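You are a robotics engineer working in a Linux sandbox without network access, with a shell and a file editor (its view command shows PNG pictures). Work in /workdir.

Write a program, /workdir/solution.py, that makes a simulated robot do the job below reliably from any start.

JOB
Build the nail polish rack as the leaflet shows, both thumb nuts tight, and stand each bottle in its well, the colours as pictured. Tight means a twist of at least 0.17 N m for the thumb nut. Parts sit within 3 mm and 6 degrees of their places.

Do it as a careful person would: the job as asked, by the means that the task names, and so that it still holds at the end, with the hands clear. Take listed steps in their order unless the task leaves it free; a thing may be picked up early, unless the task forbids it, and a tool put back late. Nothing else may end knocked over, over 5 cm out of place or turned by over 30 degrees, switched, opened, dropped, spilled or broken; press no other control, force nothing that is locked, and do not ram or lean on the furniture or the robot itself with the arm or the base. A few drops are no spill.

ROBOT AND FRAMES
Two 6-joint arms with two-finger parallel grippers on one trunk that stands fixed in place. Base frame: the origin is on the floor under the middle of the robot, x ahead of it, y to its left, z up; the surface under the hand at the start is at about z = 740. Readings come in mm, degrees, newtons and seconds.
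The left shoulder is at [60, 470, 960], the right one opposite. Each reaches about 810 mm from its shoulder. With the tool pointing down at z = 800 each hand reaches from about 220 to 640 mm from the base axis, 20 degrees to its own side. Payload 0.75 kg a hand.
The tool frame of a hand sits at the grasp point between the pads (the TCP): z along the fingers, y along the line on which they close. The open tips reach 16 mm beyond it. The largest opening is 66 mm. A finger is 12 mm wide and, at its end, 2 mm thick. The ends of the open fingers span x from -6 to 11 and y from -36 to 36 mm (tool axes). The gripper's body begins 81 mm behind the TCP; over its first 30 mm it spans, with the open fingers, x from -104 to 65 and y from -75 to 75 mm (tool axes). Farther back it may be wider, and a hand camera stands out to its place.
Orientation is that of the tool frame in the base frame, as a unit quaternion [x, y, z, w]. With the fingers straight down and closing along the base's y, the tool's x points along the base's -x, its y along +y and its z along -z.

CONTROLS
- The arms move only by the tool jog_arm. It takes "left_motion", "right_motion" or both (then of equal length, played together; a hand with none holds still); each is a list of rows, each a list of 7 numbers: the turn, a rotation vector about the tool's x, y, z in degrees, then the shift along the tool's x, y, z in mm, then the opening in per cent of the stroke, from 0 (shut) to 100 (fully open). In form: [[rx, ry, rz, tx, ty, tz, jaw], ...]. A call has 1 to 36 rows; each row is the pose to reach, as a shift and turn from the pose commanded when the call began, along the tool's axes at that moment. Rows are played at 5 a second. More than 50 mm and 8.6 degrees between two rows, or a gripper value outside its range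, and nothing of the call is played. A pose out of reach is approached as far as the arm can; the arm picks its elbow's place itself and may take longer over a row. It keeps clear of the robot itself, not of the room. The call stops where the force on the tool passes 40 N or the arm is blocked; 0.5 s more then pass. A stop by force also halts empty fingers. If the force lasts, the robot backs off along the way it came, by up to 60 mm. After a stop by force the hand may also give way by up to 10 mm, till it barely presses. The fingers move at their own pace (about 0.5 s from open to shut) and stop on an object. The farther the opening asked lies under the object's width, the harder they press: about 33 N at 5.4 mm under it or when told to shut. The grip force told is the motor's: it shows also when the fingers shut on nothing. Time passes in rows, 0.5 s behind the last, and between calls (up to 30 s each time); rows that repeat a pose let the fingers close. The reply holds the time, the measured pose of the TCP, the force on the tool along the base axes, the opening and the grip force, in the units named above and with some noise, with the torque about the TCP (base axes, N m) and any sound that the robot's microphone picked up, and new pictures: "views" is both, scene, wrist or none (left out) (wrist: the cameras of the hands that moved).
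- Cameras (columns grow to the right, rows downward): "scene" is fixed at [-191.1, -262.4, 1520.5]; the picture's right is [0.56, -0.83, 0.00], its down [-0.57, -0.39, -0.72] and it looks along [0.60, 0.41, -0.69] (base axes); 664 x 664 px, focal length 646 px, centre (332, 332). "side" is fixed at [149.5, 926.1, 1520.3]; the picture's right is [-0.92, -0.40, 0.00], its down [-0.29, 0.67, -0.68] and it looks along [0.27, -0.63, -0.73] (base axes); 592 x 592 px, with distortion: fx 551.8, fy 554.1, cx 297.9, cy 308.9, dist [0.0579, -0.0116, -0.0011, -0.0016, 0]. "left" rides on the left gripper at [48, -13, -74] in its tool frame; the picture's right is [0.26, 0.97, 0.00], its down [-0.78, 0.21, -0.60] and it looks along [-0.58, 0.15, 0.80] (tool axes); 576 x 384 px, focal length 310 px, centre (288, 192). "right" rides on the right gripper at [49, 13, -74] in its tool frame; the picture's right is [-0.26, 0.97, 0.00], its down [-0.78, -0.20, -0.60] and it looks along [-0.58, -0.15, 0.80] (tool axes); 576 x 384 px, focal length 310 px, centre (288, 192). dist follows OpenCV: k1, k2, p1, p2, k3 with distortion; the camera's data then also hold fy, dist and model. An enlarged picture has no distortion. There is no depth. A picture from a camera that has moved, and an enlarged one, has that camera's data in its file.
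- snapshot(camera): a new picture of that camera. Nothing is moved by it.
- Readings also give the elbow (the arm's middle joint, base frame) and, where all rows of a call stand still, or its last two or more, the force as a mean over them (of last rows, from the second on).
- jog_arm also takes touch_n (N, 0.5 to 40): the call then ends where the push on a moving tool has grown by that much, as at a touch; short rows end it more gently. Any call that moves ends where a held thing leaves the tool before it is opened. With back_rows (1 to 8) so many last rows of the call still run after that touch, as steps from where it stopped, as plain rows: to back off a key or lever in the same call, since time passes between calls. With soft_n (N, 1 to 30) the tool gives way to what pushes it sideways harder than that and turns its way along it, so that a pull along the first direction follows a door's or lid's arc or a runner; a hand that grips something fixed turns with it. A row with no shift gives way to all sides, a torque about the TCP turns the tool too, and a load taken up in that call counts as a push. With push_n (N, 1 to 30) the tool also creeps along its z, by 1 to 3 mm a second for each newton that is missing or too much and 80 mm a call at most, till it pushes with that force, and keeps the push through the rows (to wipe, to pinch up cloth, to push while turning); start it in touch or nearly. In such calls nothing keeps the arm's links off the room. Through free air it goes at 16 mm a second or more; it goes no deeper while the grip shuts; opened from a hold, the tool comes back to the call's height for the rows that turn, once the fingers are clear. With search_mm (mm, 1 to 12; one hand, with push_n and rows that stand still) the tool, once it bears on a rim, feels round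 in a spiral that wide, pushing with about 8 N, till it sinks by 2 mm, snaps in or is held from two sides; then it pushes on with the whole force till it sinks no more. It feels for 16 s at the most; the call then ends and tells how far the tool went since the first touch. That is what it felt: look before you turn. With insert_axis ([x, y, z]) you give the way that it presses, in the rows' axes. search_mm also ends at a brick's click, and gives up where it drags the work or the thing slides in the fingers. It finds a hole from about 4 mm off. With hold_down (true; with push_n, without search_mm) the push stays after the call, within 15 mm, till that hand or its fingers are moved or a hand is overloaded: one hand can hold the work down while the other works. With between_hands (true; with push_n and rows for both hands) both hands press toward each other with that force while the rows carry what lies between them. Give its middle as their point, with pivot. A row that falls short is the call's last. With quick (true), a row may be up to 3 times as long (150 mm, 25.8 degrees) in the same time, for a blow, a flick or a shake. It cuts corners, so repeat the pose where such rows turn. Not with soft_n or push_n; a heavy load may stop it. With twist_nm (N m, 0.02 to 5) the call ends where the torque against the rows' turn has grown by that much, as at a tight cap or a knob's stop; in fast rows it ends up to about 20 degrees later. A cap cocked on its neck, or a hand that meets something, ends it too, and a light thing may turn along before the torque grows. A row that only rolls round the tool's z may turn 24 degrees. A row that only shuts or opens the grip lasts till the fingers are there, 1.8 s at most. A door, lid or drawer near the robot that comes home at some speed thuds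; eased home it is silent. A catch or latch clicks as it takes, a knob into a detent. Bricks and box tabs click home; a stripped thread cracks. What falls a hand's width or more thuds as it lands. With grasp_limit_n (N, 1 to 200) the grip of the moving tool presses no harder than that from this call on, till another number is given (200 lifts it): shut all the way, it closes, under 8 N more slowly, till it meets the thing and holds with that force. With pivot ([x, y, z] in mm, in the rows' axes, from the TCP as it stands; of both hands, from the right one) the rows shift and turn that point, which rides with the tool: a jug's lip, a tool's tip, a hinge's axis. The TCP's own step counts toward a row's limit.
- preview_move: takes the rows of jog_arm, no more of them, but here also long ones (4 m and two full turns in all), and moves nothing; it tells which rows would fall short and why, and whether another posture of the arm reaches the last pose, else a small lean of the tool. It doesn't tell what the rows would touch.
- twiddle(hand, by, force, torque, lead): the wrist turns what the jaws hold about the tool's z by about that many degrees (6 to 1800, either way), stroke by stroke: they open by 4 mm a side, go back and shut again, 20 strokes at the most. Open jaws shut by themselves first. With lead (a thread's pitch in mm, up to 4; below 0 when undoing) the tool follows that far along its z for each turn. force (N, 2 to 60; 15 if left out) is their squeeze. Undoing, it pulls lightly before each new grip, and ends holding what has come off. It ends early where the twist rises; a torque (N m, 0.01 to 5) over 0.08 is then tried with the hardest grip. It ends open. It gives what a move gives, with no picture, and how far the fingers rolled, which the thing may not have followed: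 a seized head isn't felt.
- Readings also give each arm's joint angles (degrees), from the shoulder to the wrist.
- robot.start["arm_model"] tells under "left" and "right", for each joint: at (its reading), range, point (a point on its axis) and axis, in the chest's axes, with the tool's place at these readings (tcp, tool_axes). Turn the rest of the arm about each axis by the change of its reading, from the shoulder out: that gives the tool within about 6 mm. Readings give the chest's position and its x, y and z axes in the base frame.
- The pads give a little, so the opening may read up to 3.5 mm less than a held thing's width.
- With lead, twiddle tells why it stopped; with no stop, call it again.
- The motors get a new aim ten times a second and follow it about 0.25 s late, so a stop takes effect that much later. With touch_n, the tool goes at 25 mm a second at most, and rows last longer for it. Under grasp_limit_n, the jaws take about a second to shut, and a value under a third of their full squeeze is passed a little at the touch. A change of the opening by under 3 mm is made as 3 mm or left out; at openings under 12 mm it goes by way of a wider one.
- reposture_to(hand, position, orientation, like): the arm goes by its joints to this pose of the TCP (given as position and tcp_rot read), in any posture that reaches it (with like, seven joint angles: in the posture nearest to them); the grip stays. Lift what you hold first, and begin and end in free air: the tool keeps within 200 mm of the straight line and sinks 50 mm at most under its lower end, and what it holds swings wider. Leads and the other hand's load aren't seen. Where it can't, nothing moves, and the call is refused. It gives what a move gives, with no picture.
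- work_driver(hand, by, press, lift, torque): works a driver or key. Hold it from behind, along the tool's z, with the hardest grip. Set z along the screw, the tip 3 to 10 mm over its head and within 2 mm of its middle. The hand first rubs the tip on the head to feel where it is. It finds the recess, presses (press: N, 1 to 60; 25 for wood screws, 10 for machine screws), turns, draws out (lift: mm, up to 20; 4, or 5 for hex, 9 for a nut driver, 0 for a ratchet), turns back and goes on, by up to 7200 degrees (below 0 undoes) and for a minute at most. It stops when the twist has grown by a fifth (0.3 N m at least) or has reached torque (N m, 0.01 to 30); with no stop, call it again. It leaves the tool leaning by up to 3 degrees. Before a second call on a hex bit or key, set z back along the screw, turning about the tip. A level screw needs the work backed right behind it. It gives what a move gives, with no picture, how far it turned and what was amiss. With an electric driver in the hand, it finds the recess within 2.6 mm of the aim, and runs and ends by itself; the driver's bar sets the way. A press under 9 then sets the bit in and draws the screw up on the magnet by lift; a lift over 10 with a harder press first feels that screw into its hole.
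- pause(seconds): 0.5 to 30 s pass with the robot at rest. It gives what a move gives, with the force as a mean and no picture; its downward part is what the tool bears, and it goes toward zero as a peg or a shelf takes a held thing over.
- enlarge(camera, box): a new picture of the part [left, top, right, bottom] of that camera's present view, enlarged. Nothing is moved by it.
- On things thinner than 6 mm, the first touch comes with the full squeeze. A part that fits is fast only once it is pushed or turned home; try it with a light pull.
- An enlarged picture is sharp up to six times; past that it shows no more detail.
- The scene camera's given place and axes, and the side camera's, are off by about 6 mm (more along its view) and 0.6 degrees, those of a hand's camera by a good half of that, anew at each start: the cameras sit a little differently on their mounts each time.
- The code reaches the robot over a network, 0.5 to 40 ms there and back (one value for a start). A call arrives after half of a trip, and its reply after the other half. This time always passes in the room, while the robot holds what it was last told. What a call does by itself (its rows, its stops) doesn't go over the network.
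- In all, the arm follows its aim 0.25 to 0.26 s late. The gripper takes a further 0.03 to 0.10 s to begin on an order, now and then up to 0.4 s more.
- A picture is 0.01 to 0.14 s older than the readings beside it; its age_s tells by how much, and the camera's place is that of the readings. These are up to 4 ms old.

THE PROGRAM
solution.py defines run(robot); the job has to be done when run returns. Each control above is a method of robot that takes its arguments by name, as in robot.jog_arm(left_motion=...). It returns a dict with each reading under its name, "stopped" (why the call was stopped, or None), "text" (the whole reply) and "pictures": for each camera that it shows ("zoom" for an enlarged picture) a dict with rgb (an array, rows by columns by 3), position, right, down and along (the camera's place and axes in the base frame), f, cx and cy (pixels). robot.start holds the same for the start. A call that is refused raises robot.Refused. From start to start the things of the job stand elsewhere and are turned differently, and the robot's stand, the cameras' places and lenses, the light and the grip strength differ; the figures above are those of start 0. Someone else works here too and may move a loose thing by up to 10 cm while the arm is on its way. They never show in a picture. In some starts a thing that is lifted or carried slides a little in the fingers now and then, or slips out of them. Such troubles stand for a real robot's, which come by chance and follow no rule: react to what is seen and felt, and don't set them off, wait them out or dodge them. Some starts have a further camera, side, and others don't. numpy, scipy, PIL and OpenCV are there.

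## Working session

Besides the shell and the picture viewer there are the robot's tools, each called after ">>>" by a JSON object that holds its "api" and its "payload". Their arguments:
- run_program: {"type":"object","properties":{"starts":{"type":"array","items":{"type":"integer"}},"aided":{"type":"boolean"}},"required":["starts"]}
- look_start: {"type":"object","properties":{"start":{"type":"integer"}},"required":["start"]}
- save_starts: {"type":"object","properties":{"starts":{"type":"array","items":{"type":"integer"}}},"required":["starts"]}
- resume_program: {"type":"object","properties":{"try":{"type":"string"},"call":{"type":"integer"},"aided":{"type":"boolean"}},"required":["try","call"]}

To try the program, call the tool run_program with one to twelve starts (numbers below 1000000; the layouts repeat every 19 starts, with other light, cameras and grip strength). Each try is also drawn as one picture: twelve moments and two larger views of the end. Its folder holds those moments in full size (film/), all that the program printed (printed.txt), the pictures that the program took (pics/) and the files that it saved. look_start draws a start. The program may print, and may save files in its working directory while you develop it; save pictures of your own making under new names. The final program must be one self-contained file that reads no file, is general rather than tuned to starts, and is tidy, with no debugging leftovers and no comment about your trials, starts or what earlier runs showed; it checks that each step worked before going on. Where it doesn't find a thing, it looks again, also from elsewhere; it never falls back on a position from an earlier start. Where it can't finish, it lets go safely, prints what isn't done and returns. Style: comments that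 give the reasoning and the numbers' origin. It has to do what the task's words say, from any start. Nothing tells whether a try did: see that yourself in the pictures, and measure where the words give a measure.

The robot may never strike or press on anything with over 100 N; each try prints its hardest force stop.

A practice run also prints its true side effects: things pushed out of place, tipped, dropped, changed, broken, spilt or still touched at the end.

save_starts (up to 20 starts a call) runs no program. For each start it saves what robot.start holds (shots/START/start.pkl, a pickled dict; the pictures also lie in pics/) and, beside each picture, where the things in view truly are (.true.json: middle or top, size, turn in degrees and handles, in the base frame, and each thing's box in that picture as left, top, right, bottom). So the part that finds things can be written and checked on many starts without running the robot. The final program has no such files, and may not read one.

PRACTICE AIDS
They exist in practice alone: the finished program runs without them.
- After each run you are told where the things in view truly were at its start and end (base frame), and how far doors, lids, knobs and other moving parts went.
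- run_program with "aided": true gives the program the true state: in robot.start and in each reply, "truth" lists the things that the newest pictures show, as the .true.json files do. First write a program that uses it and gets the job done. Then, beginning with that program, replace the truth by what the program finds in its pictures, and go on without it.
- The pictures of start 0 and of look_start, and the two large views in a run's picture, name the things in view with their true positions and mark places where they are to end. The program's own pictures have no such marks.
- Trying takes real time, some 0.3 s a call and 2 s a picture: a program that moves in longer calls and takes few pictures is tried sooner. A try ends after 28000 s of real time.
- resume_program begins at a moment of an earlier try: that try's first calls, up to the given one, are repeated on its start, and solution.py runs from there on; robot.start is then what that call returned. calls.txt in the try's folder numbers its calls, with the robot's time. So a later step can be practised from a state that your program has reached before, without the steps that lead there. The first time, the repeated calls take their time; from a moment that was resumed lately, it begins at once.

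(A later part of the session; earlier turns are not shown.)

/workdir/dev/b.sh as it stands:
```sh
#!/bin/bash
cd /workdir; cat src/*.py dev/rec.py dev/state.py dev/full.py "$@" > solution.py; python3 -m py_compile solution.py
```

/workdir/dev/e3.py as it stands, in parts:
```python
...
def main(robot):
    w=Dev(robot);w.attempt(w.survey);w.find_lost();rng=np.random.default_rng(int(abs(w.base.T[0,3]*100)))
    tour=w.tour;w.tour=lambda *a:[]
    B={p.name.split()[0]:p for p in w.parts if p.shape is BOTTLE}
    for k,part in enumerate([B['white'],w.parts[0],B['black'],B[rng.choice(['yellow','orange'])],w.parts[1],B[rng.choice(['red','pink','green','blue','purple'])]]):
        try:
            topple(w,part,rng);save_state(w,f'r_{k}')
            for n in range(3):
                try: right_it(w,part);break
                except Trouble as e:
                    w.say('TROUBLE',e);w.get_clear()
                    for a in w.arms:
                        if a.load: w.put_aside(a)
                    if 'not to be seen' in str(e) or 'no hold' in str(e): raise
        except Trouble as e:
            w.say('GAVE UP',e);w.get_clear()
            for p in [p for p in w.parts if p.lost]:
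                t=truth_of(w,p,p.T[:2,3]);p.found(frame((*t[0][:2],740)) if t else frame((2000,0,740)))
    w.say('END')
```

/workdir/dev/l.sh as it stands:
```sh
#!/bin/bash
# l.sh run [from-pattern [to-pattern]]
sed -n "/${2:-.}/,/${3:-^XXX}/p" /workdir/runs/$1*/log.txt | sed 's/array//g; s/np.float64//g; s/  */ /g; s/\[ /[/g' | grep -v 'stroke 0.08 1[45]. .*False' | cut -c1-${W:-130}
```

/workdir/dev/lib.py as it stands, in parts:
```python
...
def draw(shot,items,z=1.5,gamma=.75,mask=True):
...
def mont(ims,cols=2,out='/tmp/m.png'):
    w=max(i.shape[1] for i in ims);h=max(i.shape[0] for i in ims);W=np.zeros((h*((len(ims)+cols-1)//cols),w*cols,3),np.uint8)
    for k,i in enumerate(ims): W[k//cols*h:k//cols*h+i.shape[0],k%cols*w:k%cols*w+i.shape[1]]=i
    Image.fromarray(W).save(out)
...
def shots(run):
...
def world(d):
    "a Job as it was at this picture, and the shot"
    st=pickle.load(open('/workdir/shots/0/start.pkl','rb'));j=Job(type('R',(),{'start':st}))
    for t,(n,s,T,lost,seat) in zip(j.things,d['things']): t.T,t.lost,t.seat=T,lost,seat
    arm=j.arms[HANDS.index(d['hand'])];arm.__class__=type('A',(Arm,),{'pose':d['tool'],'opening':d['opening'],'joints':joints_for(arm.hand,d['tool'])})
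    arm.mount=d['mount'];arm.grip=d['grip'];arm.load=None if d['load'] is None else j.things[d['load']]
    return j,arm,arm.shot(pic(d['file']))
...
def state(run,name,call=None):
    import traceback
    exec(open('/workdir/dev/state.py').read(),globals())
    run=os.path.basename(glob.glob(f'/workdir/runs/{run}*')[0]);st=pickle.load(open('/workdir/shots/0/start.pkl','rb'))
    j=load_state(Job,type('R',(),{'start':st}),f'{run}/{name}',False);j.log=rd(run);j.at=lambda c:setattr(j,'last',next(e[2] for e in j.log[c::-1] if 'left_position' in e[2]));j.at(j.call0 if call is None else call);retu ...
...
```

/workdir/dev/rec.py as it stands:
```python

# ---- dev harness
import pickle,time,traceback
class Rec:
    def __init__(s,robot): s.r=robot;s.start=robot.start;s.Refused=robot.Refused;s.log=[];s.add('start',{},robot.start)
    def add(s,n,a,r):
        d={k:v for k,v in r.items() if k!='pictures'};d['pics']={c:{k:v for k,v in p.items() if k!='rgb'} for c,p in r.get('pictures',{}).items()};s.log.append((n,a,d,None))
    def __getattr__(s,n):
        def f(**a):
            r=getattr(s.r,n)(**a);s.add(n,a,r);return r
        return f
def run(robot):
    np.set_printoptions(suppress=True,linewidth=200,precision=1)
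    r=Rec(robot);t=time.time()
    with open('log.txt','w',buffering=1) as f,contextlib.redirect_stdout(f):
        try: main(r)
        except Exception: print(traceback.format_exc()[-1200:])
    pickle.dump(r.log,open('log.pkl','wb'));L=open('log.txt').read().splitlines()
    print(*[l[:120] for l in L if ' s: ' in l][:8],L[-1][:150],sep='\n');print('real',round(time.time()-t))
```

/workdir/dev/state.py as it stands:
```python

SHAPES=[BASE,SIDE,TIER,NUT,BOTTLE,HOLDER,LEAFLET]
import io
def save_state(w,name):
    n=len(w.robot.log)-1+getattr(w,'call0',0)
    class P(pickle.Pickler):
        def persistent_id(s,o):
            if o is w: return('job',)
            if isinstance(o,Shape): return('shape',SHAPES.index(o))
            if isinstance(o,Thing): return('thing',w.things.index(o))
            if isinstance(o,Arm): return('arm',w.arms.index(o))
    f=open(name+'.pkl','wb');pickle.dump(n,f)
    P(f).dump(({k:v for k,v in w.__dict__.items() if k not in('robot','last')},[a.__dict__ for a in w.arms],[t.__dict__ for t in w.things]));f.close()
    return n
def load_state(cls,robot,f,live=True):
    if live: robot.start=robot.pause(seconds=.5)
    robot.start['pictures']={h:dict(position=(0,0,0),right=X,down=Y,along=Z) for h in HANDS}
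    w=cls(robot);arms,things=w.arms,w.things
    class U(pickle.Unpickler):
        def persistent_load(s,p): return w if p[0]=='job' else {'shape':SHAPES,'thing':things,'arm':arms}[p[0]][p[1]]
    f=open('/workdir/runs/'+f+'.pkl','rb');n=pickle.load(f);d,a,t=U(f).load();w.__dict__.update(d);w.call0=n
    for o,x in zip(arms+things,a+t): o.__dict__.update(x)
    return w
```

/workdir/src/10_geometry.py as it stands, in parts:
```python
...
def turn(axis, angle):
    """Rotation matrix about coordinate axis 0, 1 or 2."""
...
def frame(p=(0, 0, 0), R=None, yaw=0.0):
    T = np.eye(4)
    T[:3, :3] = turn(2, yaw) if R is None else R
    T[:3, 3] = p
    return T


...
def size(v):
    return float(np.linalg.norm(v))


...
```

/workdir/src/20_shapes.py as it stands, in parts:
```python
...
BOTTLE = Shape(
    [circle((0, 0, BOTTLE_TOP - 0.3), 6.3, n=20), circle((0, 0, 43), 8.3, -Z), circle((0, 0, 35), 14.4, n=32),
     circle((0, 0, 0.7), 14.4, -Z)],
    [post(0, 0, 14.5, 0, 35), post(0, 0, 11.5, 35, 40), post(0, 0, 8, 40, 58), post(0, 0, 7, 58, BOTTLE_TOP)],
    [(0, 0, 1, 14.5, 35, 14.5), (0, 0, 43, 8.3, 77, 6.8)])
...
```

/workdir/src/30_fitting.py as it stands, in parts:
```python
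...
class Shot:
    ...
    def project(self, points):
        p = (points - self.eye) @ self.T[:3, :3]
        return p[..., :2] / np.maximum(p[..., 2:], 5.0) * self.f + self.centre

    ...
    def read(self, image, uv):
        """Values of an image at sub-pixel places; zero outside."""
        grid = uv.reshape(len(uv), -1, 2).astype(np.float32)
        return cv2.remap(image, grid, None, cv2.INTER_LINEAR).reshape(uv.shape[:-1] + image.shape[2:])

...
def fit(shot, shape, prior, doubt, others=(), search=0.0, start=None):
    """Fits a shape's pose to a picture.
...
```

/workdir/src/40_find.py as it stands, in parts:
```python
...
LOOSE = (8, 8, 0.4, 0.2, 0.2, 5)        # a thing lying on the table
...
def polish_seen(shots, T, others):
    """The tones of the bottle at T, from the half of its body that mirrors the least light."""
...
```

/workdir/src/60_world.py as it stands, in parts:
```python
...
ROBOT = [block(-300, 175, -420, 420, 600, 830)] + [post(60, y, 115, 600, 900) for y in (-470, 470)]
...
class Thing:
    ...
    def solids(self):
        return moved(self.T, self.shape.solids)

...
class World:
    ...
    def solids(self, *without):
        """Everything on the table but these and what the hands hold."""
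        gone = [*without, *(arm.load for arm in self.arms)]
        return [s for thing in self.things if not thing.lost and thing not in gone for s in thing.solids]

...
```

>>> {"api": "run_program", "payload": {"starts": [82,75,62,67], "aided": true}}

```text
start 82: the program ran to its end; ended at 130 s after 58 calls; force stops 0; side effects: none; picture: runs/034_start82/film.png
truly, at the start (base frame, mm): rack base middle [439.0, 56.0, 751.0], turned 92.0 degrees; stepped rack side middle [533.0, 301.0, 804.0], turned -103.0 degrees; rack tier middle [420.0, 375.0, 749.0], turned 0.0 degrees; stepped rack side middle [518.0, 237.0, 804.0], turned -103.0 degrees; rack tier middle [586.0, 479.0, 749.0], turned -24.0 degrees; red nail polish middle [571.0, -238.0, 779.0], turned 163.0 degrees; pink nail polish middle [477.0, -170.0, 779.0], turned 19.0 degrees; white nail polish middle [564.0, -107.0, 779.0], turned -3.0 degrees; orange nail polish middle [321.0, -219.0, 779.0], turned 154.0 degrees; yellow nail polish middle [459.0, -255.0, 779.0], turned -153.0 degrees; green nail polish middle [606.0, -27.0, 779.0], turned -165.0 degrees; blue nail polish middle [579.0, -186.0, 779.0], turned -102.0 degrees; purple nail polish middle [328.0, -358.0, 779.0], turned -173.0 degrees; black nail polish middle [357.0, -115.0, 779.0], turned 130.0 degrees; thumb nut middle [355.0, 439.0, 746.0], turned -105.0 degrees; thumb nut middle [277.0, 399.0, 746.0], turned -123.0 degrees
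truly, at the end (base frame, mm): rack base middle [439.0, 56.0, 751.0], turned 92.0 degrees; stepped rack side middle [533.0, 301.0, 804.0], turned -103.0 degrees; rack tier middle [420.0, 375.0, 749.0], turned 0.0 degrees; stepped rack side middle [518.0, 237.0, 804.0], turned -103.0 degrees; rack tier middle [586.0, 479.0, 749.0], turned -24.0 degrees; red nail polish middle [571.0, -238.0, 779.0], turned 163.0 degrees; pink nail polish middle [477.0, -170.0, 779.0], turned 19.0 degrees; white nail polish middle [440.0, -449.0, 755.0], turned 43.0 degrees; orange nail polish middle [321.0, -219.0, 779.0], turned 154.0 degrees; yellow nail polish middle [459.0, -255.0, 779.0], turned -153.0 degrees; green nail polish middle [606.0, -27.0, 779.0], turned -165.0 degrees; blue nail polish middle [579.0, -186.0, 779.0], turned -102.0 degrees; purple nail polish middle [328.0, -358.0, 779.0], turned -173.0 degrees; black nail polish middle [357.0, -115.0, 779.0], turned 130.0 degrees; thumb nut middle [355.0, 439.0, 746.0], turned -105.0 degrees; thumb nut middle [277.0, 399.0, 746.0], turned -123.0 degrees

real 231

start 75: the program ran to its end; ended at 140 s after 61 calls; force stops 0; side effects: none; picture: runs/034_start75/film.png
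truly, at the start (base frame, mm): rack base middle [502.0, 0.0, 751.0], turned -90.0 degrees; stepped rack side middle [557.0, 242.0, 804.0], turned -101.0 degrees; rack tier middle [632.0, 410.0, 749.0], turned 87.0 degrees; stepped rack side middle [544.0, 177.0, 804.0], turned -101.0 degrees; rack tier middle [495.0, 458.0, 749.0], turned 94.0 degrees; red nail polish middle [656.0, -72.0, 779.0], turned -73.0 degrees; pink nail polish middle [589.0, -289.0, 779.0], turned -39.0 degrees; white nail polish middle [355.0, 78.0, 779.0], turned 162.0 degrees; orange nail polish middle [495.0, -358.0, 779.0], turned -178.0 degrees; yellow nail polish middle [295.0, -242.0, 779.0], turned -17.0 degrees; green nail polish middle [486.0, -234.0, 779.0], turned -13.0 degrees; blue nail polish middle [390.0, -353.0, 779.0], turned 37.0 degrees; purple nail polish middle [542.0, -189.0, 779.0], turned 155.0 degrees; black nail polish middle [651.0, -11.0, 779.0], turned 177.0 degrees; thumb nut middle [312.0, 166.0, 746.0], turned -8.0 degrees; thumb nut middle [334.0, -9.0, 746.0], turned -69.0 degrees
truly, at the end (base frame, mm): rack base middle [502.0, 0.0, 751.0], turned -90.0 degrees; stepped rack side middle [557.0, 242.0, 804.0], turned -101.0 degrees; rack tier middle [632.0, 410.0, 749.0], turned 87.0 degrees; stepped rack side middle [544.0, 177.0, 804.0], turned -101.0 degrees; rack tier middle [495.0, 458.0, 749.0], turned 94.0 degrees; red nail polish middle [656.0, -72.0, 779.0], turned -73.0 degrees; pink nail polish middle [589.0, -289.0, 779.0], turned -39.0 degrees; white nail polish middle [408.0, 398.0, 755.0], turned 11.0 degrees; orange nail polish middle [495.0, -358.0, 779.0], turned -178.0 degrees; yellow nail polish middle [295.0, -242.0, 779.0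], turned -17.0 degrees; green nail polish middle [486.0, -234.0, 779.0], turned -13.0 degrees; blue nail polish middle [390.0, -353.0, 779.0], turned 37.0 degrees; purple nail polish middle [542.0, -189.0, 779.0], turned 155.0 degrees; black nail polish middle [651.0, -11.0, 779.0], turned 177.0 degrees; thumb nut middle [312.0, 166.0, 746.0], turned -8.0 degrees; thumb nut middle [334.0, -9.0, 746.0], turned -69.0 degrees

real 239

start 62: the program ran to its end; ended at 127 s after 58 calls; force stops 0; side effects: none; picture: runs/034_start62/film.png
truly, at the start (base frame, mm): rack base middle [403.0, 100.0, 751.0], turned -90.0 degrees; stepped rack side middle [496.0, 341.0, 804.0], turned -90.0 degrees; rack tier middle [299.0, 386.0, 749.0], turned 11.0 degrees; stepped rack side middle [495.0, 275.0, 804.0], turned -90.0 degrees; rack tier middle [419.0, 527.0, 749.0], turned 29.0 degrees; red nail polish middle [453.0, -218.0, 779.0], turned -2.0 degrees; pink nail polish middle [531.0, -91.0, 779.0], turned 92.0 degrees; white nail polish middle [321.0, -101.0, 779.0], turned 134.0 degrees; orange nail polish middle [255.0, -53.0, 779.0], turned 62.0 degrees; yellow nail polish middle [386.0, -236.0, 779.0], turned 55.0 degrees; green nail polish middle [406.0, -108.0, 779.0], turned -51.0 degrees; blue nail polish middle [526.0, -272.0, 779.0], turned -15.0 degrees; purple nail polish middle [357.0, -314.0, 779.0], turned 71.0 degrees; black nail polish middle [251.0, 32.0, 779.0], turned 167.0 degrees; thumb nut middle [261.0, 157.0, 746.0], turned 177.0 degrees; thumb nut middle [285.0, 278.0, 746.0], turned 9.0 degrees
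truly, at the end (base frame, mm): rack base middle [403.0, 100.0, 751.0], turned -90.0 degrees; stepped rack side middle [496.0, 341.0, 804.0], turned -90.0 degrees; rack tier middle [299.0, 386.0, 749.0], turned 11.0 degrees; stepped rack side middle [495.0, 275.0, 804.0], turned -90.0 degrees; rack tier middle [419.0, 527.0, 749.0], turned 29.0 degrees; red nail polish middle [453.0, -218.0, 779.0], turned -2.0 degrees; pink nail polish middle [531.0, -91.0, 779.0], turned 92.0 degrees; white nail polish middle [491.0, -418.0, 755.0], turned -159.0 degrees; orange nail polish middle [255.0, -53.0, 779.0], turned 62.0 degrees; yellow nail polish middle [386.0, -236.0, 779.0], turned 55.0 degrees; green nail polish middle [406.0, -108.0, 779.0], turned -51.0 degrees; blue nail polish middle [526.0, -272.0, 779.0], turned -15.0 degrees; purple nail polish middle [357.0, -314.0, 779.0], turned 71.0 degrees; black nail polish middle [251.0, 32.0, 779.0], turned 167.0 degrees; thumb nut middle [261.0, 157.0, 746.0], turned 177.0 degrees; thumb nut middle [285.0, 278.0, 746.0], turned 9.0 degrees

real 231

start 67: the program ran to its end; ended at 129 s after 58 calls; force stops 0; side effects: none; picture: runs/034_start67/film.png
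truly, at the start (base frame, mm): rack base middle [500.0, 87.0, 751.0], turned -166.0 degrees; stepped rack side middle [486.0, 314.0, 804.0], turned -70.0 degrees; rack tier middle [499.0, 570.0, 749.0], turned 175.0 degrees; stepped rack side middle [509.0, 252.0, 804.0], turned -70.0 degrees; rack tier middle [341.0, 424.0, 749.0], turned -10.0 degrees; red nail polish middle [392.0, -363.0, 779.0], turned 7.0 degrees; pink nail polish middle [669.0, -297.0, 779.0], turned -48.0 degrees; white nail polish middle [578.0, -101.0, 779.0], turned -141.0 degrees; orange nail polish middle [341.0, -282.0, 779.0], turned 96.0 degrees; yellow nail polish middle [250.0, -167.0, 779.0], turned 179.0 degrees; green nail polish middle [485.0, -394.0, 779.0], turned -3.0 degrees; blue nail polish middle [380.0, -145.0, 779.0], turned 46.0 degrees; purple nail polish middle [573.0, -173.0, 779.0], turned 129.0 degrees; black nail polish middle [257.0, -23.0, 779.0], turned -154.0 degrees; thumb nut middle [241.0, 265.0, 746.0], turned -31.0 degrees; thumb nut middle [286.0, 52.0, 746.0], turned 106.0 degrees
truly, at the end (base frame, mm): rack base middle [500.0, 87.0, 751.0], turned -166.0 degrees; stepped rack side middle [486.0, 314.0, 804.0], turned -70.0 degrees; rack tier middle [499.0, 570.0, 749.0], turned 175.0 degrees; stepped rack side middle [509.0, 252.0, 804.0], turned -70.0 degrees; rack tier middle [341.0, 424.0, 749.0], turned -10.0 degrees; red nail polish middle [392.0, -363.0, 779.0], turned 7.0 degrees; pink nail polish middle [669.0, -297.0, 779.0], turned -48.0 degrees; white nail polish middle [501.0, -574.0, 755.0], turned 170.0 degrees; orange nail polish middle [341.0, -282.0, 779.0], turned 96.0 degrees; yellow nail polish middle [250.0, -167.0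, 779.0], turned 179.0 degrees; green nail polish middle [485.0, -394.0, 779.0], turned -3.0 degrees; blue nail polish middle [380.0, -145.0, 779.0], turned 46.0 degrees; purple nail polish middle [573.0, -173.0, 779.0], turned 129.0 degrees; black nail polish middle [257.0, -23.0, 779.0], turned -154.0 degrees; thumb nut middle [241.0, 265.0, 746.0], turned -31.0 degrees; thumb nut middle [286.0, 52.0, 746.0], turned 106.0 degrees

real 228
```

```bash
cd /workdir; tail -8 runs/034_start82/log.txt; for s in 82 75 62 67; do grep DROPPED runs/034_start$s/log.txt; done
```

```text
  File "solution.py", line 2110, in main
    topple(w,part,rng);save_state(w,f'r_{k}')
                       ~~~~~~~~~~^^^^^^^^^^^^
  File "solution.py", line 2038, in save_state
    P(f).dump(({k:v for k,v in w.__dict__.items() if k not in('robot','last')},[a.__dict__ for a in w.arms],[t.__dict__ for t in w.things]));f.close()
    ~~~~~~~~~^^^^^^^^^^^^^^^^^^^^^^^^^^^^^^^^^^^^^^^^^^^^^^^^^^^^^^^^^^^^^^^^^^^^^^^^^^^^^^^^^^^^^^^^^^^^^^^^^^^^^^^^^^^^^^^^^^^^^^^^^^^^^^^
AttributeError: Can't get local object 'main.<locals>.<lambda>'

[58c 130s] DROPPED white bottle [ 477.5 -487.5] ([440.0, -449.0, 755.0], 43.0, 90)
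[61c 140s] DROPPED white bottle [405. 445.] ([408.0, 398.0, 755.0], 11.0, 90)
[58c 127s] DROPPED white bottle [ 505. -470.] ([491.0, -418.0, 755.0], -159.0, 90)
[58c 129s] DROPPED white bottle [ 510.  -512.5] ([501.0, -574.0, 755.0], 170.0, 90)
```

```bash
cd /workdir; sed -i 's/    tour=w.tour;w.tour=lambda \*a:\[\]/    Dev.tour=lambda *a:[]/' dev/e3.py; dev/b.sh dev/e3.py
```

```text
(no output)
```

>>> {"api": "run_program", "payload": {"starts": [82,75,62,67], "aided": true}}

```text
start 82: the program ran to its end; ended at 209 s after 79 calls; force stops 0; side effects: none; picture: runs/035_start82/film.png
truly, at the start (base frame, mm): rack base middle [439.0, 56.0, 751.0], turned 92.0 degrees; stepped rack side middle [533.0, 301.0, 804.0], turned -103.0 degrees; rack tier middle [420.0, 375.0, 749.0], turned 0.0 degrees; stepped rack side middle [518.0, 237.0, 804.0], turned -103.0 degrees; rack tier middle [586.0, 479.0, 749.0], turned -24.0 degrees; red nail polish middle [571.0, -238.0, 779.0], turned 163.0 degrees; pink nail polish middle [477.0, -170.0, 779.0], turned 19.0 degrees; white nail polish middle [564.0, -107.0, 779.0], turned -3.0 degrees; orange nail polish middle [321.0, -219.0, 779.0], turned 154.0 degrees; yellow nail polish middle [459.0, -255.0, 779.0], turned -153.0 degrees; green nail polish middle [606.0, -27.0, 779.0], turned -165.0 degrees; blue nail polish middle [579.0, -186.0, 779.0], turned -102.0 degrees; purple nail polish middle [328.0, -358.0, 779.0], turned -173.0 degrees; black nail polish middle [357.0, -115.0, 779.0], turned 130.0 degrees; thumb nut middle [355.0, 439.0, 746.0], turned -105.0 degrees; thumb nut middle [277.0, 399.0, 746.0], turned -123.0 degrees
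truly, at the end (base frame, mm): rack base middle [439.0, 56.0, 751.0], turned 92.0 degrees; stepped rack side middle [397.0, 541.0, 746.0], turned -74.0 degrees; rack tier middle [420.0, 375.0, 749.0], turned 0.0 degrees; stepped rack side middle [518.0, 237.0, 804.0], turned -103.0 degrees; rack tier middle [586.0, 479.0, 749.0], turned -24.0 degrees; red nail polish middle [571.0, -238.0, 779.0], turned 163.0 degrees; pink nail polish middle [477.0, -170.0, 779.0], turned 19.0 degrees; white nail polish middle [481.0, -353.0, 755.0], turned 9.0 degrees; orange nail polish middle [321.0, -219.0, 779.0], turned 154.0 degrees; yellow nail polish middle [459.0, -255.0, 779.0], turned -153.0 degrees; green nail polish middle [606.0, -27.0, 779.0], turned -165.0 degrees; blue nail polish middle [579.0, -186.0, 779.0], turned -102.0 degrees; purple nail polish middle [328.0, -358.0, 779.0], turned -173.0 degrees; black nail polish middle [357.0, -115.0, 779.0], turned 130.0 degrees; thumb nut middle [355.0, 439.0, 746.0], turned -105.0 degrees; thumb nut middle [277.0, 399.0, 746.0], turned -123.0 degrees
[79c 209s] END
real 379

start 75: the program ran to its end; ended at 572 s after 202 calls; force stops 0; side effects: rack yellow on the floor; picture: runs/035_start75/film.png
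truly, at the start (base frame, mm): rack base middle [502.0, 0.0, 751.0], turned -90.0 degrees; stepped rack side middle [557.0, 242.0, 804.0], turned -101.0 degrees; rack tier middle [632.0, 410.0, 749.0], turned 87.0 degrees; stepped rack side middle [544.0, 177.0, 804.0], turned -101.0 degrees; rack tier middle [495.0, 458.0, 749.0], turned 94.0 degrees; red nail polish middle [656.0, -72.0, 779.0], turned -73.0 degrees; pink nail polish middle [589.0, -289.0, 779.0], turned -39.0 degrees; white nail polish middle [355.0, 78.0, 779.0], turned 162.0 degrees; orange nail polish middle [495.0, -358.0, 779.0], turned -178.0 degrees; yellow nail polish middle [295.0, -242.0, 779.0], turned -17.0 degrees; green nail polish middle [486.0, -234.0, 779.0], turned -13.0 degrees; blue nail polish middle [390.0, -353.0, 779.0], turned 37.0 degrees; purple nail polish middle [542.0, -189.0, 779.0], turned 155.0 degrees; black nail polish middle [651.0, -11.0, 779.0], turned 177.0 degrees; thumb nut middle [312.0, 166.0, 746.0], turned -8.0 degrees; thumb nut middle [334.0, -9.0, 746.0], turned -69.0 degrees
truly, at the end (base frame, mm): rack base middle [502.0, 0.0, 751.0], turned -90.0 degrees; stepped rack side middle [401.0, 565.0, 798.0], turned 150.0 degrees; rack tier middle [632.0, 410.0, 749.0], turned 87.0 degrees; stepped rack side middle [478.0, 221.0, 761.0], turned 169.0 degrees; rack tier middle [495.0, 458.0, 749.0], turned 94.0 degrees; red nail polish middle [656.0, -72.0, 779.0], turned -73.0 degrees; pink nail polish middle [304.0, -136.0, 779.0], turned -106.0 degrees; white nail polish middle [339.0, 309.0, 755.0], turned -121.0 degrees; orange nail polish middle [495.0, -358.0, 779.0], turned -178.0 degrees; yellow nail polish middle [298.0, -537.0, 15.0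], turned 64.0 degrees; green nail polish middle [486.0, -234.0, 779.0], turned -13.0 degrees; blue nail polish middle [390.0, -353.0, 779.0], turned 37.0 degrees; purple nail polish middle [542.0, -189.0, 779.0], turned 155.0 degrees; black nail polish middle [422.0, -608.0, 755.0], turned 32.0 degrees; thumb nut middle [312.0, 166.0, 746.0], turned -8.0 degrees; thumb nut middle [334.0, -9.0, 746.0], turned -69.0 degrees
[202c 572s] END
real 899

start 62: the program ran to its end; ended at 562 s after 197 calls; force stops 0; side effects: none; picture: runs/035_start62/film.png
truly, at the start (base frame, mm): rack base middle [403.0, 100.0, 751.0], turned -90.0 degrees; stepped rack side middle [496.0, 341.0, 804.0], turned -90.0 degrees; rack tier middle [299.0, 386.0, 749.0], turned 11.0 degrees; stepped rack side middle [495.0, 275.0, 804.0], turned -90.0 degrees; rack tier middle [419.0, 527.0, 749.0], turned 29.0 degrees; red nail polish middle [453.0, -218.0, 779.0], turned -2.0 degrees; pink nail polish middle [531.0, -91.0, 779.0], turned 92.0 degrees; white nail polish middle [321.0, -101.0, 779.0], turned 134.0 degrees; orange nail polish middle [255.0, -53.0, 779.0], turned 62.0 degrees; yellow nail polish middle [386.0, -236.0, 779.0], turned 55.0 degrees; green nail polish middle [406.0, -108.0, 779.0], turned -51.0 degrees; blue nail polish middle [526.0, -272.0, 779.0], turned -15.0 degrees; purple nail polish middle [357.0, -314.0, 779.0], turned 71.0 degrees; black nail polish middle [251.0, 32.0, 779.0], turned 167.0 degrees; thumb nut middle [261.0, 157.0, 746.0], turned 177.0 degrees; thumb nut middle [285.0, 278.0, 746.0], turned 9.0 degrees
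truly, at the end (base frame, mm): rack base middle [403.0, 100.0, 751.0], turned -90.0 degrees; stepped rack side middle [447.0, 721.0, 746.0], turned 101.0 degrees; rack tier middle [299.0, 386.0, 749.0], turned 11.0 degrees; stepped rack side middle [576.0, 469.0, 798.0], turned 30.0 degrees; rack tier middle [419.0, 527.0, 749.0], turned 29.0 degrees; red nail polish middle [456.0, -223.0, 779.0], turned -3.0 degrees; pink nail polish middle [531.0, -91.0, 779.0], turned 92.0 degrees; white nail polish middle [487.0, -390.0, 755.0], turned -156.0 degrees; orange nail polish middle [608.0, -439.0, 755.0], turned -169.0 degrees; yellow nail polish middle [386.0, -236.0, 779.0], turned 55.0 degrees; green nail polish middle [406.0, -108.0, 779.0], turned -51.0 degrees; blue nail polish middle [526.0, -272.0, 779.0], turned -15.0 degrees; purple nail polish middle [357.0, -314.0, 779.0], turned 71.0 degrees; black nail polish middle [362.0, -178.0, 755.0], turned -90.0 degrees; thumb nut middle [261.0, 157.0, 746.0], turned 177.0 degrees; thumb nut middle [285.0, 278.0, 746.0], turned 9.0 degrees
[197c 562s] END
real 902

start 67: the program ran to its end; ended at 649 s after 213 calls; force stops 0; side effects: none; picture: runs/035_start67/film.png
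truly, at the start (base frame, mm): rack base middle [500.0, 87.0, 751.0], turned -166.0 degrees; stepped rack side middle [486.0, 314.0, 804.0], turned -70.0 degrees; rack tier middle [499.0, 570.0, 749.0], turned 175.0 degrees; stepped rack side middle [509.0, 252.0, 804.0], turned -70.0 degrees; rack tier middle [341.0, 424.0, 749.0], turned -10.0 degrees; red nail polish middle [392.0, -363.0, 779.0], turned 7.0 degrees; pink nail polish middle [669.0, -297.0, 779.0], turned -48.0 degrees; white nail polish middle [578.0, -101.0, 779.0], turned -141.0 degrees; orange nail polish middle [341.0, -282.0, 779.0], turned 96.0 degrees; yellow nail polish middle [250.0, -167.0, 779.0], turned 179.0 degrees; green nail polish middle [485.0, -394.0, 779.0], turned -3.0 degrees; blue nail polish middle [380.0, -145.0, 779.0], turned 46.0 degrees; purple nail polish middle [573.0, -173.0, 779.0], turned 129.0 degrees; black nail polish middle [257.0, -23.0, 779.0], turned -154.0 degrees; thumb nut middle [241.0, 265.0, 746.0], turned -31.0 degrees; thumb nut middle [286.0, 52.0, 746.0], turned 106.0 degrees
truly, at the end (base frame, mm): rack base middle [500.0, 87.0, 751.0], turned -166.0 degrees; stepped rack side middle [380.0, 156.0, 764.0], turned 86.0 degrees; rack tier middle [499.0, 570.0, 749.0], turned 175.0 degrees; stepped rack side middle [567.0, 398.0, 798.0], turned 61.0 degrees; rack tier middle [341.0, 424.0, 749.0], turned -10.0 degrees; red nail polish middle [392.0, -363.0, 779.0], turned 7.0 degrees; pink nail polish middle [297.0, -195.0, 755.0], turned -157.0 degrees; white nail polish middle [458.0, -151.0, 779.0], turned 143.0 degrees; orange nail polish middle [499.0, -274.0, 755.0], turned -94.0 degrees; yellow nail polish middle [250.0, -167.0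, 779.0], turned 179.0 degrees; green nail polish middle [485.0, -394.0, 779.0], turned -3.0 degrees; blue nail polish middle [380.0, -145.0, 779.0], turned 46.0 degrees; purple nail polish middle [573.0, -173.0, 779.0], turned 129.0 degrees; black nail polish middle [405.0, -542.0, 779.0], turned 146.0 degrees; thumb nut middle [241.0, 265.0, 746.0], turned -31.0 degrees; thumb nut middle [286.0, 52.0, 746.0], turned 106.0 degrees
[213c 619s] END
real 1033
```

```bash
cd /workdir; for s in 82 75 62 67; do echo == $s; W=140 dev/l.sh 035_start$s | grep -v 'grip\|heard\|find_lost\|survey'; done
```

```text
== 82
[45c 81s] lost [] [0.8 0.1 -0.4 -2.9 1.9 -0.8] [-0.5 -0.3 0.1 1.6 0.6 5.8]
[45c 81s] pick right white bottle 20 [562.2 -105.8]
[57c 121s] DROPPED white bottle [485. -407.5] ([481.0, -353.0, 755.0], 9.0, 90)
[63c 149s] TROUBLE not to be seen: white bottle
[63c 149s] GAVE UP not to be seen: white bottle
[64c 149s] pick left side 0 [530.9 303.8]
[78c 209s] DROPPED side [435. 612.5] ([397.0, 541.0, 746.0], -74.0, 90)
[78c 209s] TROUBLE the way is out of reach
[78c 209s] TROUBLE the way is out of reach
[78c 209s] TROUBLE the way is out of reach
[78c 209s] GAVE UP the way is out of reach
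[79c 209s] pick right yellow bottle 0 [457.2 -252.4]
[79c 209s] GAVE UP the way is out of reach
[79c 209s] pick left side 0 [515.6 239.6]
[79c 209s] GAVE UP the way is out of reach
[79c 209s] pick right purple bottle 0 [325.4 -357. ]
[79c 209s] GAVE UP the way is out of reach
[79c 209s] END
== 75
[45c 81s] lost [] [-0.4 0.2 -0.4 1.3 1. -1. ] [0.6 0. -0. -2.2 0.8 -0.7]
[45c 81s] pick left white bottle 0 [353.6 76. ]
[60c 128s] DROPPED white bottle [377.5 267.5] ([339.0, 309.0, 755.0], -121.0, 90)
[65c 146s] found [338.5 308.2 754.5] 90 ([339.0, 309.0, 755.0], -121.0, 90)
[65c 146s] pick left white bottle 50 [371.1 286.7]
[69c 175s] TROUBLE the left arm has not got to where it was sent
[71c 177s] found [336.3 308.3 754.4] 90 ([339.0, 309.0, 755.0], -121.0, 90)
[71c 177s] TROUBLE no hold
[72c 179s] GAVE UP no hold
[73c 181s] pick left side 0 [556. 240.1]
[89c 210s] DROPPED side [392.5 550. ] ([366.0, 623.0, 746.0], 11.0, 90)
[92c 214s] found [364.8 621.9 745.9] 90 ([366.0, 623.0, 746.0], 11.0, 90)
[92c 214s] pick left side 50 [387.3 567.9]
[99c 239s] put_down left [397.5 565. ]
[107c 255s] found [401.5 563.5 798.5] 0 ([401.0, 565.0, 798.0], 150.0, 0)
[108c 255s] RIGHTED side [401.5 563.5] ([401.0, 565.0, 798.0], 150.0, 0)
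[108c 255s] pick right black bottle 53 [651. -13.3]
[123c 288s] DROPPED black bottle [387.5 -562.5] ([422.0, -608.0, 755.0], 32.0, 90)
[129c 312s] TROUBLE not to be seen: black bottle
[129c 312s] GAVE UP not to be seen: black bottle
[130c 312s] pick right yellow bottle 0 [293.4 -243.4]
[142c 365s] DROPPED yellow bottle [307.5 -95. ] ([298.0, -537.0, 15.0], 64.0, 90)
[148c 401s] TROUBLE not to be seen: yellow bottle
[148c 401s] GAVE UP not to be seen: yellow bottle
[149c 401s] pick left side 10 [542.9 175.4]
[163c 458s] DROPPED side [417.5 195. ] ([478.0, 221.0, 761.0], 169.0, 79)
[166c 462s] found [478.5 220.8 746.1] 90 ([478.0, 221.0, 761.0], 169.0, 79)
[166c 462s] TROUBLE no hold
[166c 462s] GAVE UP no hold
[166c 462s] pick right pink bottle 0 [587.1 -290.9]
[181c 512s] DROPPED pink bottle [300. -157.5] ([303.0, -99.0, 755.0], -1.0, 90)
[186c 526s] found [301.2 -101.1 754.5] 90 ([303.0, -99.0, 755.0], -1.0, 90)
[186c 526s] pick right pink bottle 50 [300.6 -140.1]
[193c 557s] put_down right [302.5 -140. ]
[201c 572s] found [302.3 -138.8 779. ] 0 ([304.0, -136.0, 779.0], -106.0, 0)
[202c 572s] RIGHTED pink bottle [302.3 -138.8] ([304.0, -136.0, 779.0], -106.0, 0)
[202c 572s] END
== 62
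[45c 82s] lost [] [0.2 0. -0. -0.8 1.6 -1.3] [-0.4 -0.2 0.1 0.6 2.6 -3.6]
[45c 82s] pick right white bottle 0 [314.5 -100.1]
[58c 123s] DROPPED white bottle [505. -435.] ([487.0, -390.0, 755.0], -156.0, 90)
[64c 152s] TROUBLE not to be seen: white bottle
[64c 152s] GAVE UP not to be seen: white bottle
[65c 152s] pick left side 0 [490.3 341.2]
[79c 211s] DROPPED side [455. 695.] ([405.0, 750.0, 746.0], -113.0, 90)
[83c 222s] found [399.7 751.4 745.9] 90 ([405.0, 750.0, 746.0], -113.0, 90)
[83c 222s] pick left side 50 [439.4 708.4]
[89c 241s] TROUBLE the left arm was stopped: stopped in row 4 (left hand): the held thing left the tool; the commanded pose is now the measu
[95c 251s] found [396.7 753.3 745.9] 90 ([403.0, 752.0, 746.0], -110.0, 90)
[95c 251s] pick left side 50 [437.2 711.1]
[101c 269s] put_down left [437.5 705. ]
[109c 286s] found [439.8 706.2 798.5] 0 ([447.0, 721.0, 746.0], 101.0, 90)
[110c 286s] RIGHTED side [439.8 706.2] ([447.0, 721.0, 746.0], 101.0, 90)
[110c 286s] pick right black bottle 0 [245.7 32.4]
[125c 318s] DROPPED black bottle [302.5 -177.5] ([362.0, -178.0, 755.0], -90.0, 90)
[131c 355s] TROUBLE not to be seen: black bottle
[131c 355s] GAVE UP not to be seen: black bottle
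[132c 355s] pick right orange bottle 0 [249. -51.8]
[145c 409s] DROPPED orange bottle [610. -490.] ([608.0, -439.0, 755.0], -169.0, 90)
[151c 435s] TROUBLE not to be seen: orange bottle
[151c 435s] GAVE UP not to be seen: orange bottle
[152c 435s] pick left side 0 [489.6 275.2]
[166c 496s] DROPPED side [612.5 452.5] ([592.0, 527.0, 746.0], -128.0, 90)
[170c 507s] found [587. 527.6 745.8] 90 ([592.0, 527.0, 746.0], -128.0, 90)
[170c 507s] pick left side 60 [604.4 471.8]
[176c 526s] put_down left [570. 470.]
[184c 541s] found [572.6 470.5 798.5] 0 ([576.0, 469.0, 798.0], 30.0, 0)
[185c 541s] RIGHTED side [572.6 470.5] ([576.0, 469.0, 798.0], 30.0, 0)
[185c 541s] pick right red bottle 0 [447. -217.7]
[194c 559s] GAVE UP the right arm was stopped: stopped in row 4 (right hand): the held thing left the tool; the commanded pose is now the me
[197c 562s] END
== 67
[45c 80s] lost [] [0.7 0.1 -0.2 -2.1 0.5 -1.1] [-0.2 -0.2 0.3 0.5 -0.2 -2.6]
[45c 80s] pick right white bottle 20 [578. -98.8]
[58c 120s] DROPPED white bottle [445. -95.] ([460.0, -151.0, 755.0], -166.0, 90)
[65c 152s] found [459.4 -149.3 754.5] 90 ([460.0, -151.0, 755.0], -166.0, 90)
[65c 152s] pick right white bottle 46 [449.6 -111.5]
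[71c 177s] put_down right [457.5 -152.5]
[79c 194s] found [457.9 -150.8 779. ] 0 ([458.0, -151.0, 779.0], 143.0, 0)
[80c 194s] RIGHTED white bottle [457.9 -150.8] ([458.0, -151.0, 779.0], 143.0, 0)
[80c 194s] pick left side 0 [485.1 315. ]
[94c 227s] DROPPED side [385. 222.5] ([380.0, 156.0, 764.0], 86.0, 72)
[101c 277s] found [380.6 156. 746.1] 90 ([380.0, 156.0, 764.0], 86.0, 72)
[101c 277s] TROUBLE no hold
[101c 277s] GAVE UP no hold
[101c 277s] pick right black bottle 0 [257.2 -21.2]
[114c 331s] DROPPED black bottle [405. -535.] ([368.0, -498.0, 755.0], 22.0, 90)
[119c 344s] found [369.9 -497.2 754.4] 90 ([368.0, -498.0, 755.0], 22.0, 90)
[119c 344s] pick right black bottle 50 [384.5 -533.3]
[126c 365s] put_down right [402.5 -542.5]
[135c 384s] found [402.6 -542.4 779. ] 0 ([405.0, -542.0, 779.0], 146.0, 0)
[136c 384s] RIGHTED black bottle [402.6 -542.4] ([405.0, -542.0, 779.0], 146.0, 0)
[136c 384s] pick right orange bottle 0 [341.1 -280.8]
[150c 415s] DROPPED orange bottle [555. -280.] ([499.0, -274.0, 755.0], -94.0, 90)
[157c 456s] TROUBLE not to be seen: orange bottle
[157c 456s] GAVE UP not to be seen: orange bottle
[158c 456s] pick left side 0 [508. 253.1]
[172c 514s] DROPPED side [607.5 365. ] ([595.0, 430.0, 746.0], 153.0, 90)
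[176c 525s] found [595.1 431.1 745.7] 90 ([595.0, 430.0, 746.0], 153.0, 90)
[176c 525s] pick left side 56 [605.6 373.6]
[184c 546s] put_down left [565. 400.]
[192c 561s] found [566.1 399.7 798.5] 0 ([567.0, 398.0, 798.0], 61.0, 0)
[193c 561s] RIGHTED side [566.1 399.7] ([567.0, 398.0, 798.0], 61.0, 0)
[193c 561s] pick right pink bottle 20 [669.6 -295.9]
[206c 588s] DROPPED pink bottle [320. -245.] ([297.0, -195.0, 755.0], -157.0, 90)
[212c 619s] TROUBLE not to be seen: pink bottle
[212c 619s] GAVE UP not to be seen: pink bottle
[213c 619s] END
```

```bash
cd /workdir; cat > dev/lying.py <<'E'
exec(open('/workdir/dev/lib.py').read());import time
def cases(runs):
    for run in runs:
        S=shots(run);cs=sorted(S);groups=[];prev=None
        for c in cs:
            d=S[c];lost=[i for i,t in enumerate(d['things']) if t[3]]
            if 'find_lost' in d['by'] and 'look' in d['by'] and lost:
                if prev!=lost or c-groups[-1][1][-1]>4: groups.append((lost[0],[]))
                groups[-1][1].append(c);prev=lost
            else: prev=None
        for i,g in groups: yield run,i,[S[c] for c in g]
def setup(run,ds):
    j=state(run,'s_survey');j.table=TAB(run)
    for t,(n,s,T,lost,seat) in zip(j.things,ds[0]['things']): t.T,t.lost,t.seat=T,lost,seat
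    return j,[world(d)[2] for d in ds]
@functools.cache
def TAB(run):
    for n in ('r_0','r_1','s_0'):
        try: return state(run,n).table
        except FileNotFoundError: pass
def true_of(d,p):
    t=[x for x in d['truth'] if p.name.split()[0] in x['name']];return min(t,key=lambda x:size(x['centre'][:2]-p.T[:2,3]),default=None)
E
# the pictures of the hand cameras are matched from the end, so count only job snapshots
cat > /tmp/a.py <<'E'
exec(open('/workdir/dev/lying.py').read());ims=[]
for run,i,ds in cases(['035_start82','035_start75','035_start62','035_start67']):
    j,sh=setup(run,ds);p=j.things[i]
    if p.shape is not BOTTLE: continue
    x=true_of(ds[-1],p)
    if not x or x['centre'][2]<700 or x['tilt']<45: continue
    others=j.solids()+ROBOT;o=[]
    for d,v in zip(ds,sh):
        x=true_of(d,p);c=np.array(x['centre']);F=[fit(v,BOTTLE,frame((*c[:2],754.5),turn(2,a)@turn(1,90))@frame((0,0,-39)),LOOSE,others,10) for a in range(0,360,10)];f=max(F,key=lambda f:f.share*f.count)
        o.append(f"{c[:2]} {f.share:.2f}/{f.count} {polish_seen([v],f.T,others)}")
    print(run[-2:],p.name[:5],*o)
    if len(ds)==3:
        im=draw(v,[(BOTTLE,f.T,others)],z=2.5);u,w=((v.project(c)+.5)*2.5).astype(int);u=np.clip(u,150,im.shape[1]-150);w=np.clip(w,150,im.shape[0]-150);ims.append(im[w-150:w+150,u-150:u+150])
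mont(ims,4)
E
python3 /tmp/a.py
```

```text
82 white [ 481. -353.] 0.80/77 [ 0.01 -0.01 -0.11] [ 481. -353.] 0.79/77 [ 0.   -0.01 -0.07] [ 481. -353.] 0.81/78 [-0.01 -0.03 -0.18]
75 white [339. 309.] 0.77/75 [-0.01 -0.01 -0.06] [339. 309.] 0.71/77 [-0.01 -0.01 -0.05]
75 black [ 422. -608.] 0.55/59 [-0.03  0.02 -1.22] [ 422. -608.] 0.64/69 [-0.03  0.01 -1.22] [ 422. -608.] 0.63/69 [-0.03 -0.01 -1.22]
75 pink  [303. -99.] 0.71/69 [ 0.37  0.1  -0.15] [303. -99.] 0.78/86 [ 0.44  0.18 -0.  ]
62 white [ 487. -390.] 0.76/71 [ 0.02 -0.01 -0.04] [ 487. -390.] 0.63/62 [-0.   -0.02 -0.09] [ 487. -390.] 0.78/76 [ 0.   -0.02 -0.13]
62 black [ 362. -178.] 0.62/66 [-0.05  0.02 -1.24] [ 362. -178.] 0.60/64 [-0.04  0.04 -1.23] [ 362. -178.] 0.56/61 [-0.05  0.02 -1.27]
62 orang [ 608. -439.] 0.69/63 [ 0.64 -0.54  0.06] [ 608. -439.] 0.64/69 [ 0.65 -0.62  0.11] [ 608. -439.] 0.69/76 [ 0.64 -0.57  0.  ]
67 white [ 460. -151.] 0.72/69 [-0.01 -0.01 -0.13] [ 460. -151.] 0.73/72 [-0.01 -0.01 -0.19] [ 460. -151.] 0.71/77 [-0.   -0.01 -0.16]
67 black [ 368. -498.] 0.73/69 [-0.01 -0.   -1.12] [ 368. -498.] 0.67/63 [-0.02  0.03 -1.12]
67 orang [ 499. -274.] 0.71/77 [ 0.66 -0.64  0.02] [ 499. -274.] 0.68/67 [ 0.67 -0.58  0.01] [ 499. -274.] 0.74/73 [ 0.68 -0.63  0.04]
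67 pink  [ 297. -195.] 0.71/70 [ 0.4   0.15 -0.06] [ 297. -195.] 0.63/69 [0.44 0.17 0.03] [ 297. -195.] 0.76/71 [ 0.37  0.14 -0.12]
```

View /tmp/m.png

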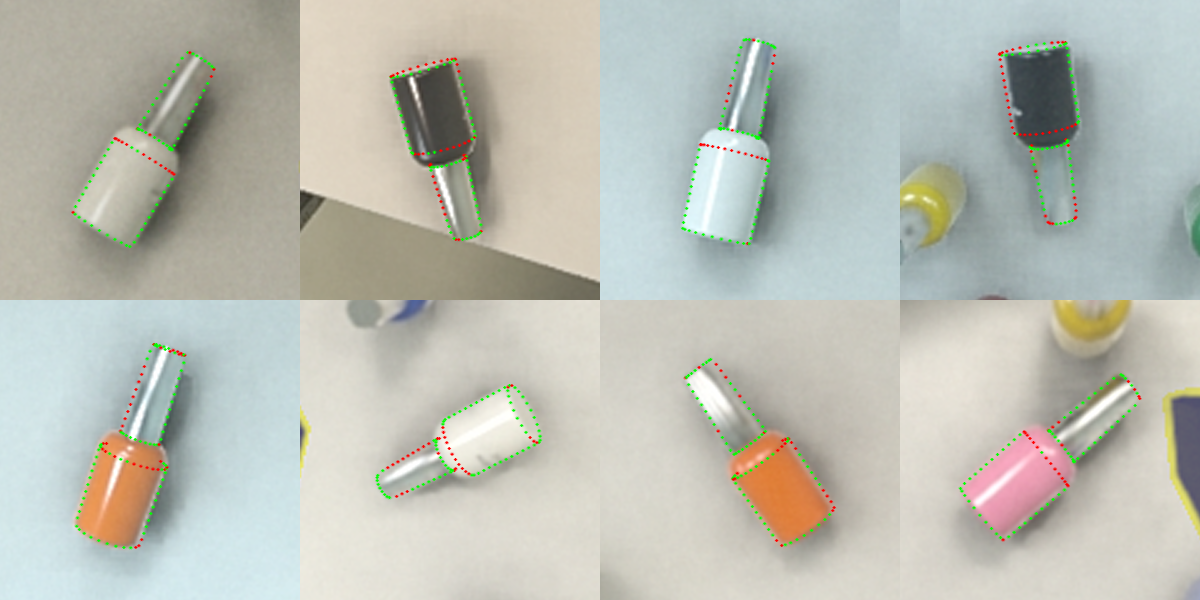

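```bash
cd /workdir; ls; wc -l src/*.py; ls dev; ls runs | tail -30
```

```text
__pycache__
dev
pics
runs
shots
solution.py
src
start0
    7 src/00_doc.py
  162 src/10_geometry.py
  162 src/20_shapes.py
  175 src/30_fitting.py
  179 src/40_find.py
  251 src/50_arm.py
  234 src/60_world.py
  184 src/65_looking.py
  222 src/70_handling.py
  426 src/80_job.py
    4 src/90_run.py
 2006 total
b.sh
bundle.py
det.py
e1.py
e2.py
e3.py
fric.py
full.py
g1.py
kf.py
kin.py
l.sh
lay.py
lib.py
lying.py
map.py
mont.py
old
plan.py
rec.py
replay.py
st.py
state.py
sub.py
v0.py
029_start41
030_start41
031_start58
031_start62
031_start64
031_start65
031_start67
031_start69
031_start71
031_start75
032_start58
032_start62
032_start69
032_start70
033_start78
033_start82
033_start85
033_start87
033_start89
033_start91
033_start92
033_start93
034_start62
034_start67
034_start75
034_start82
035_start62
035_start67
035_start75
035_start82
```

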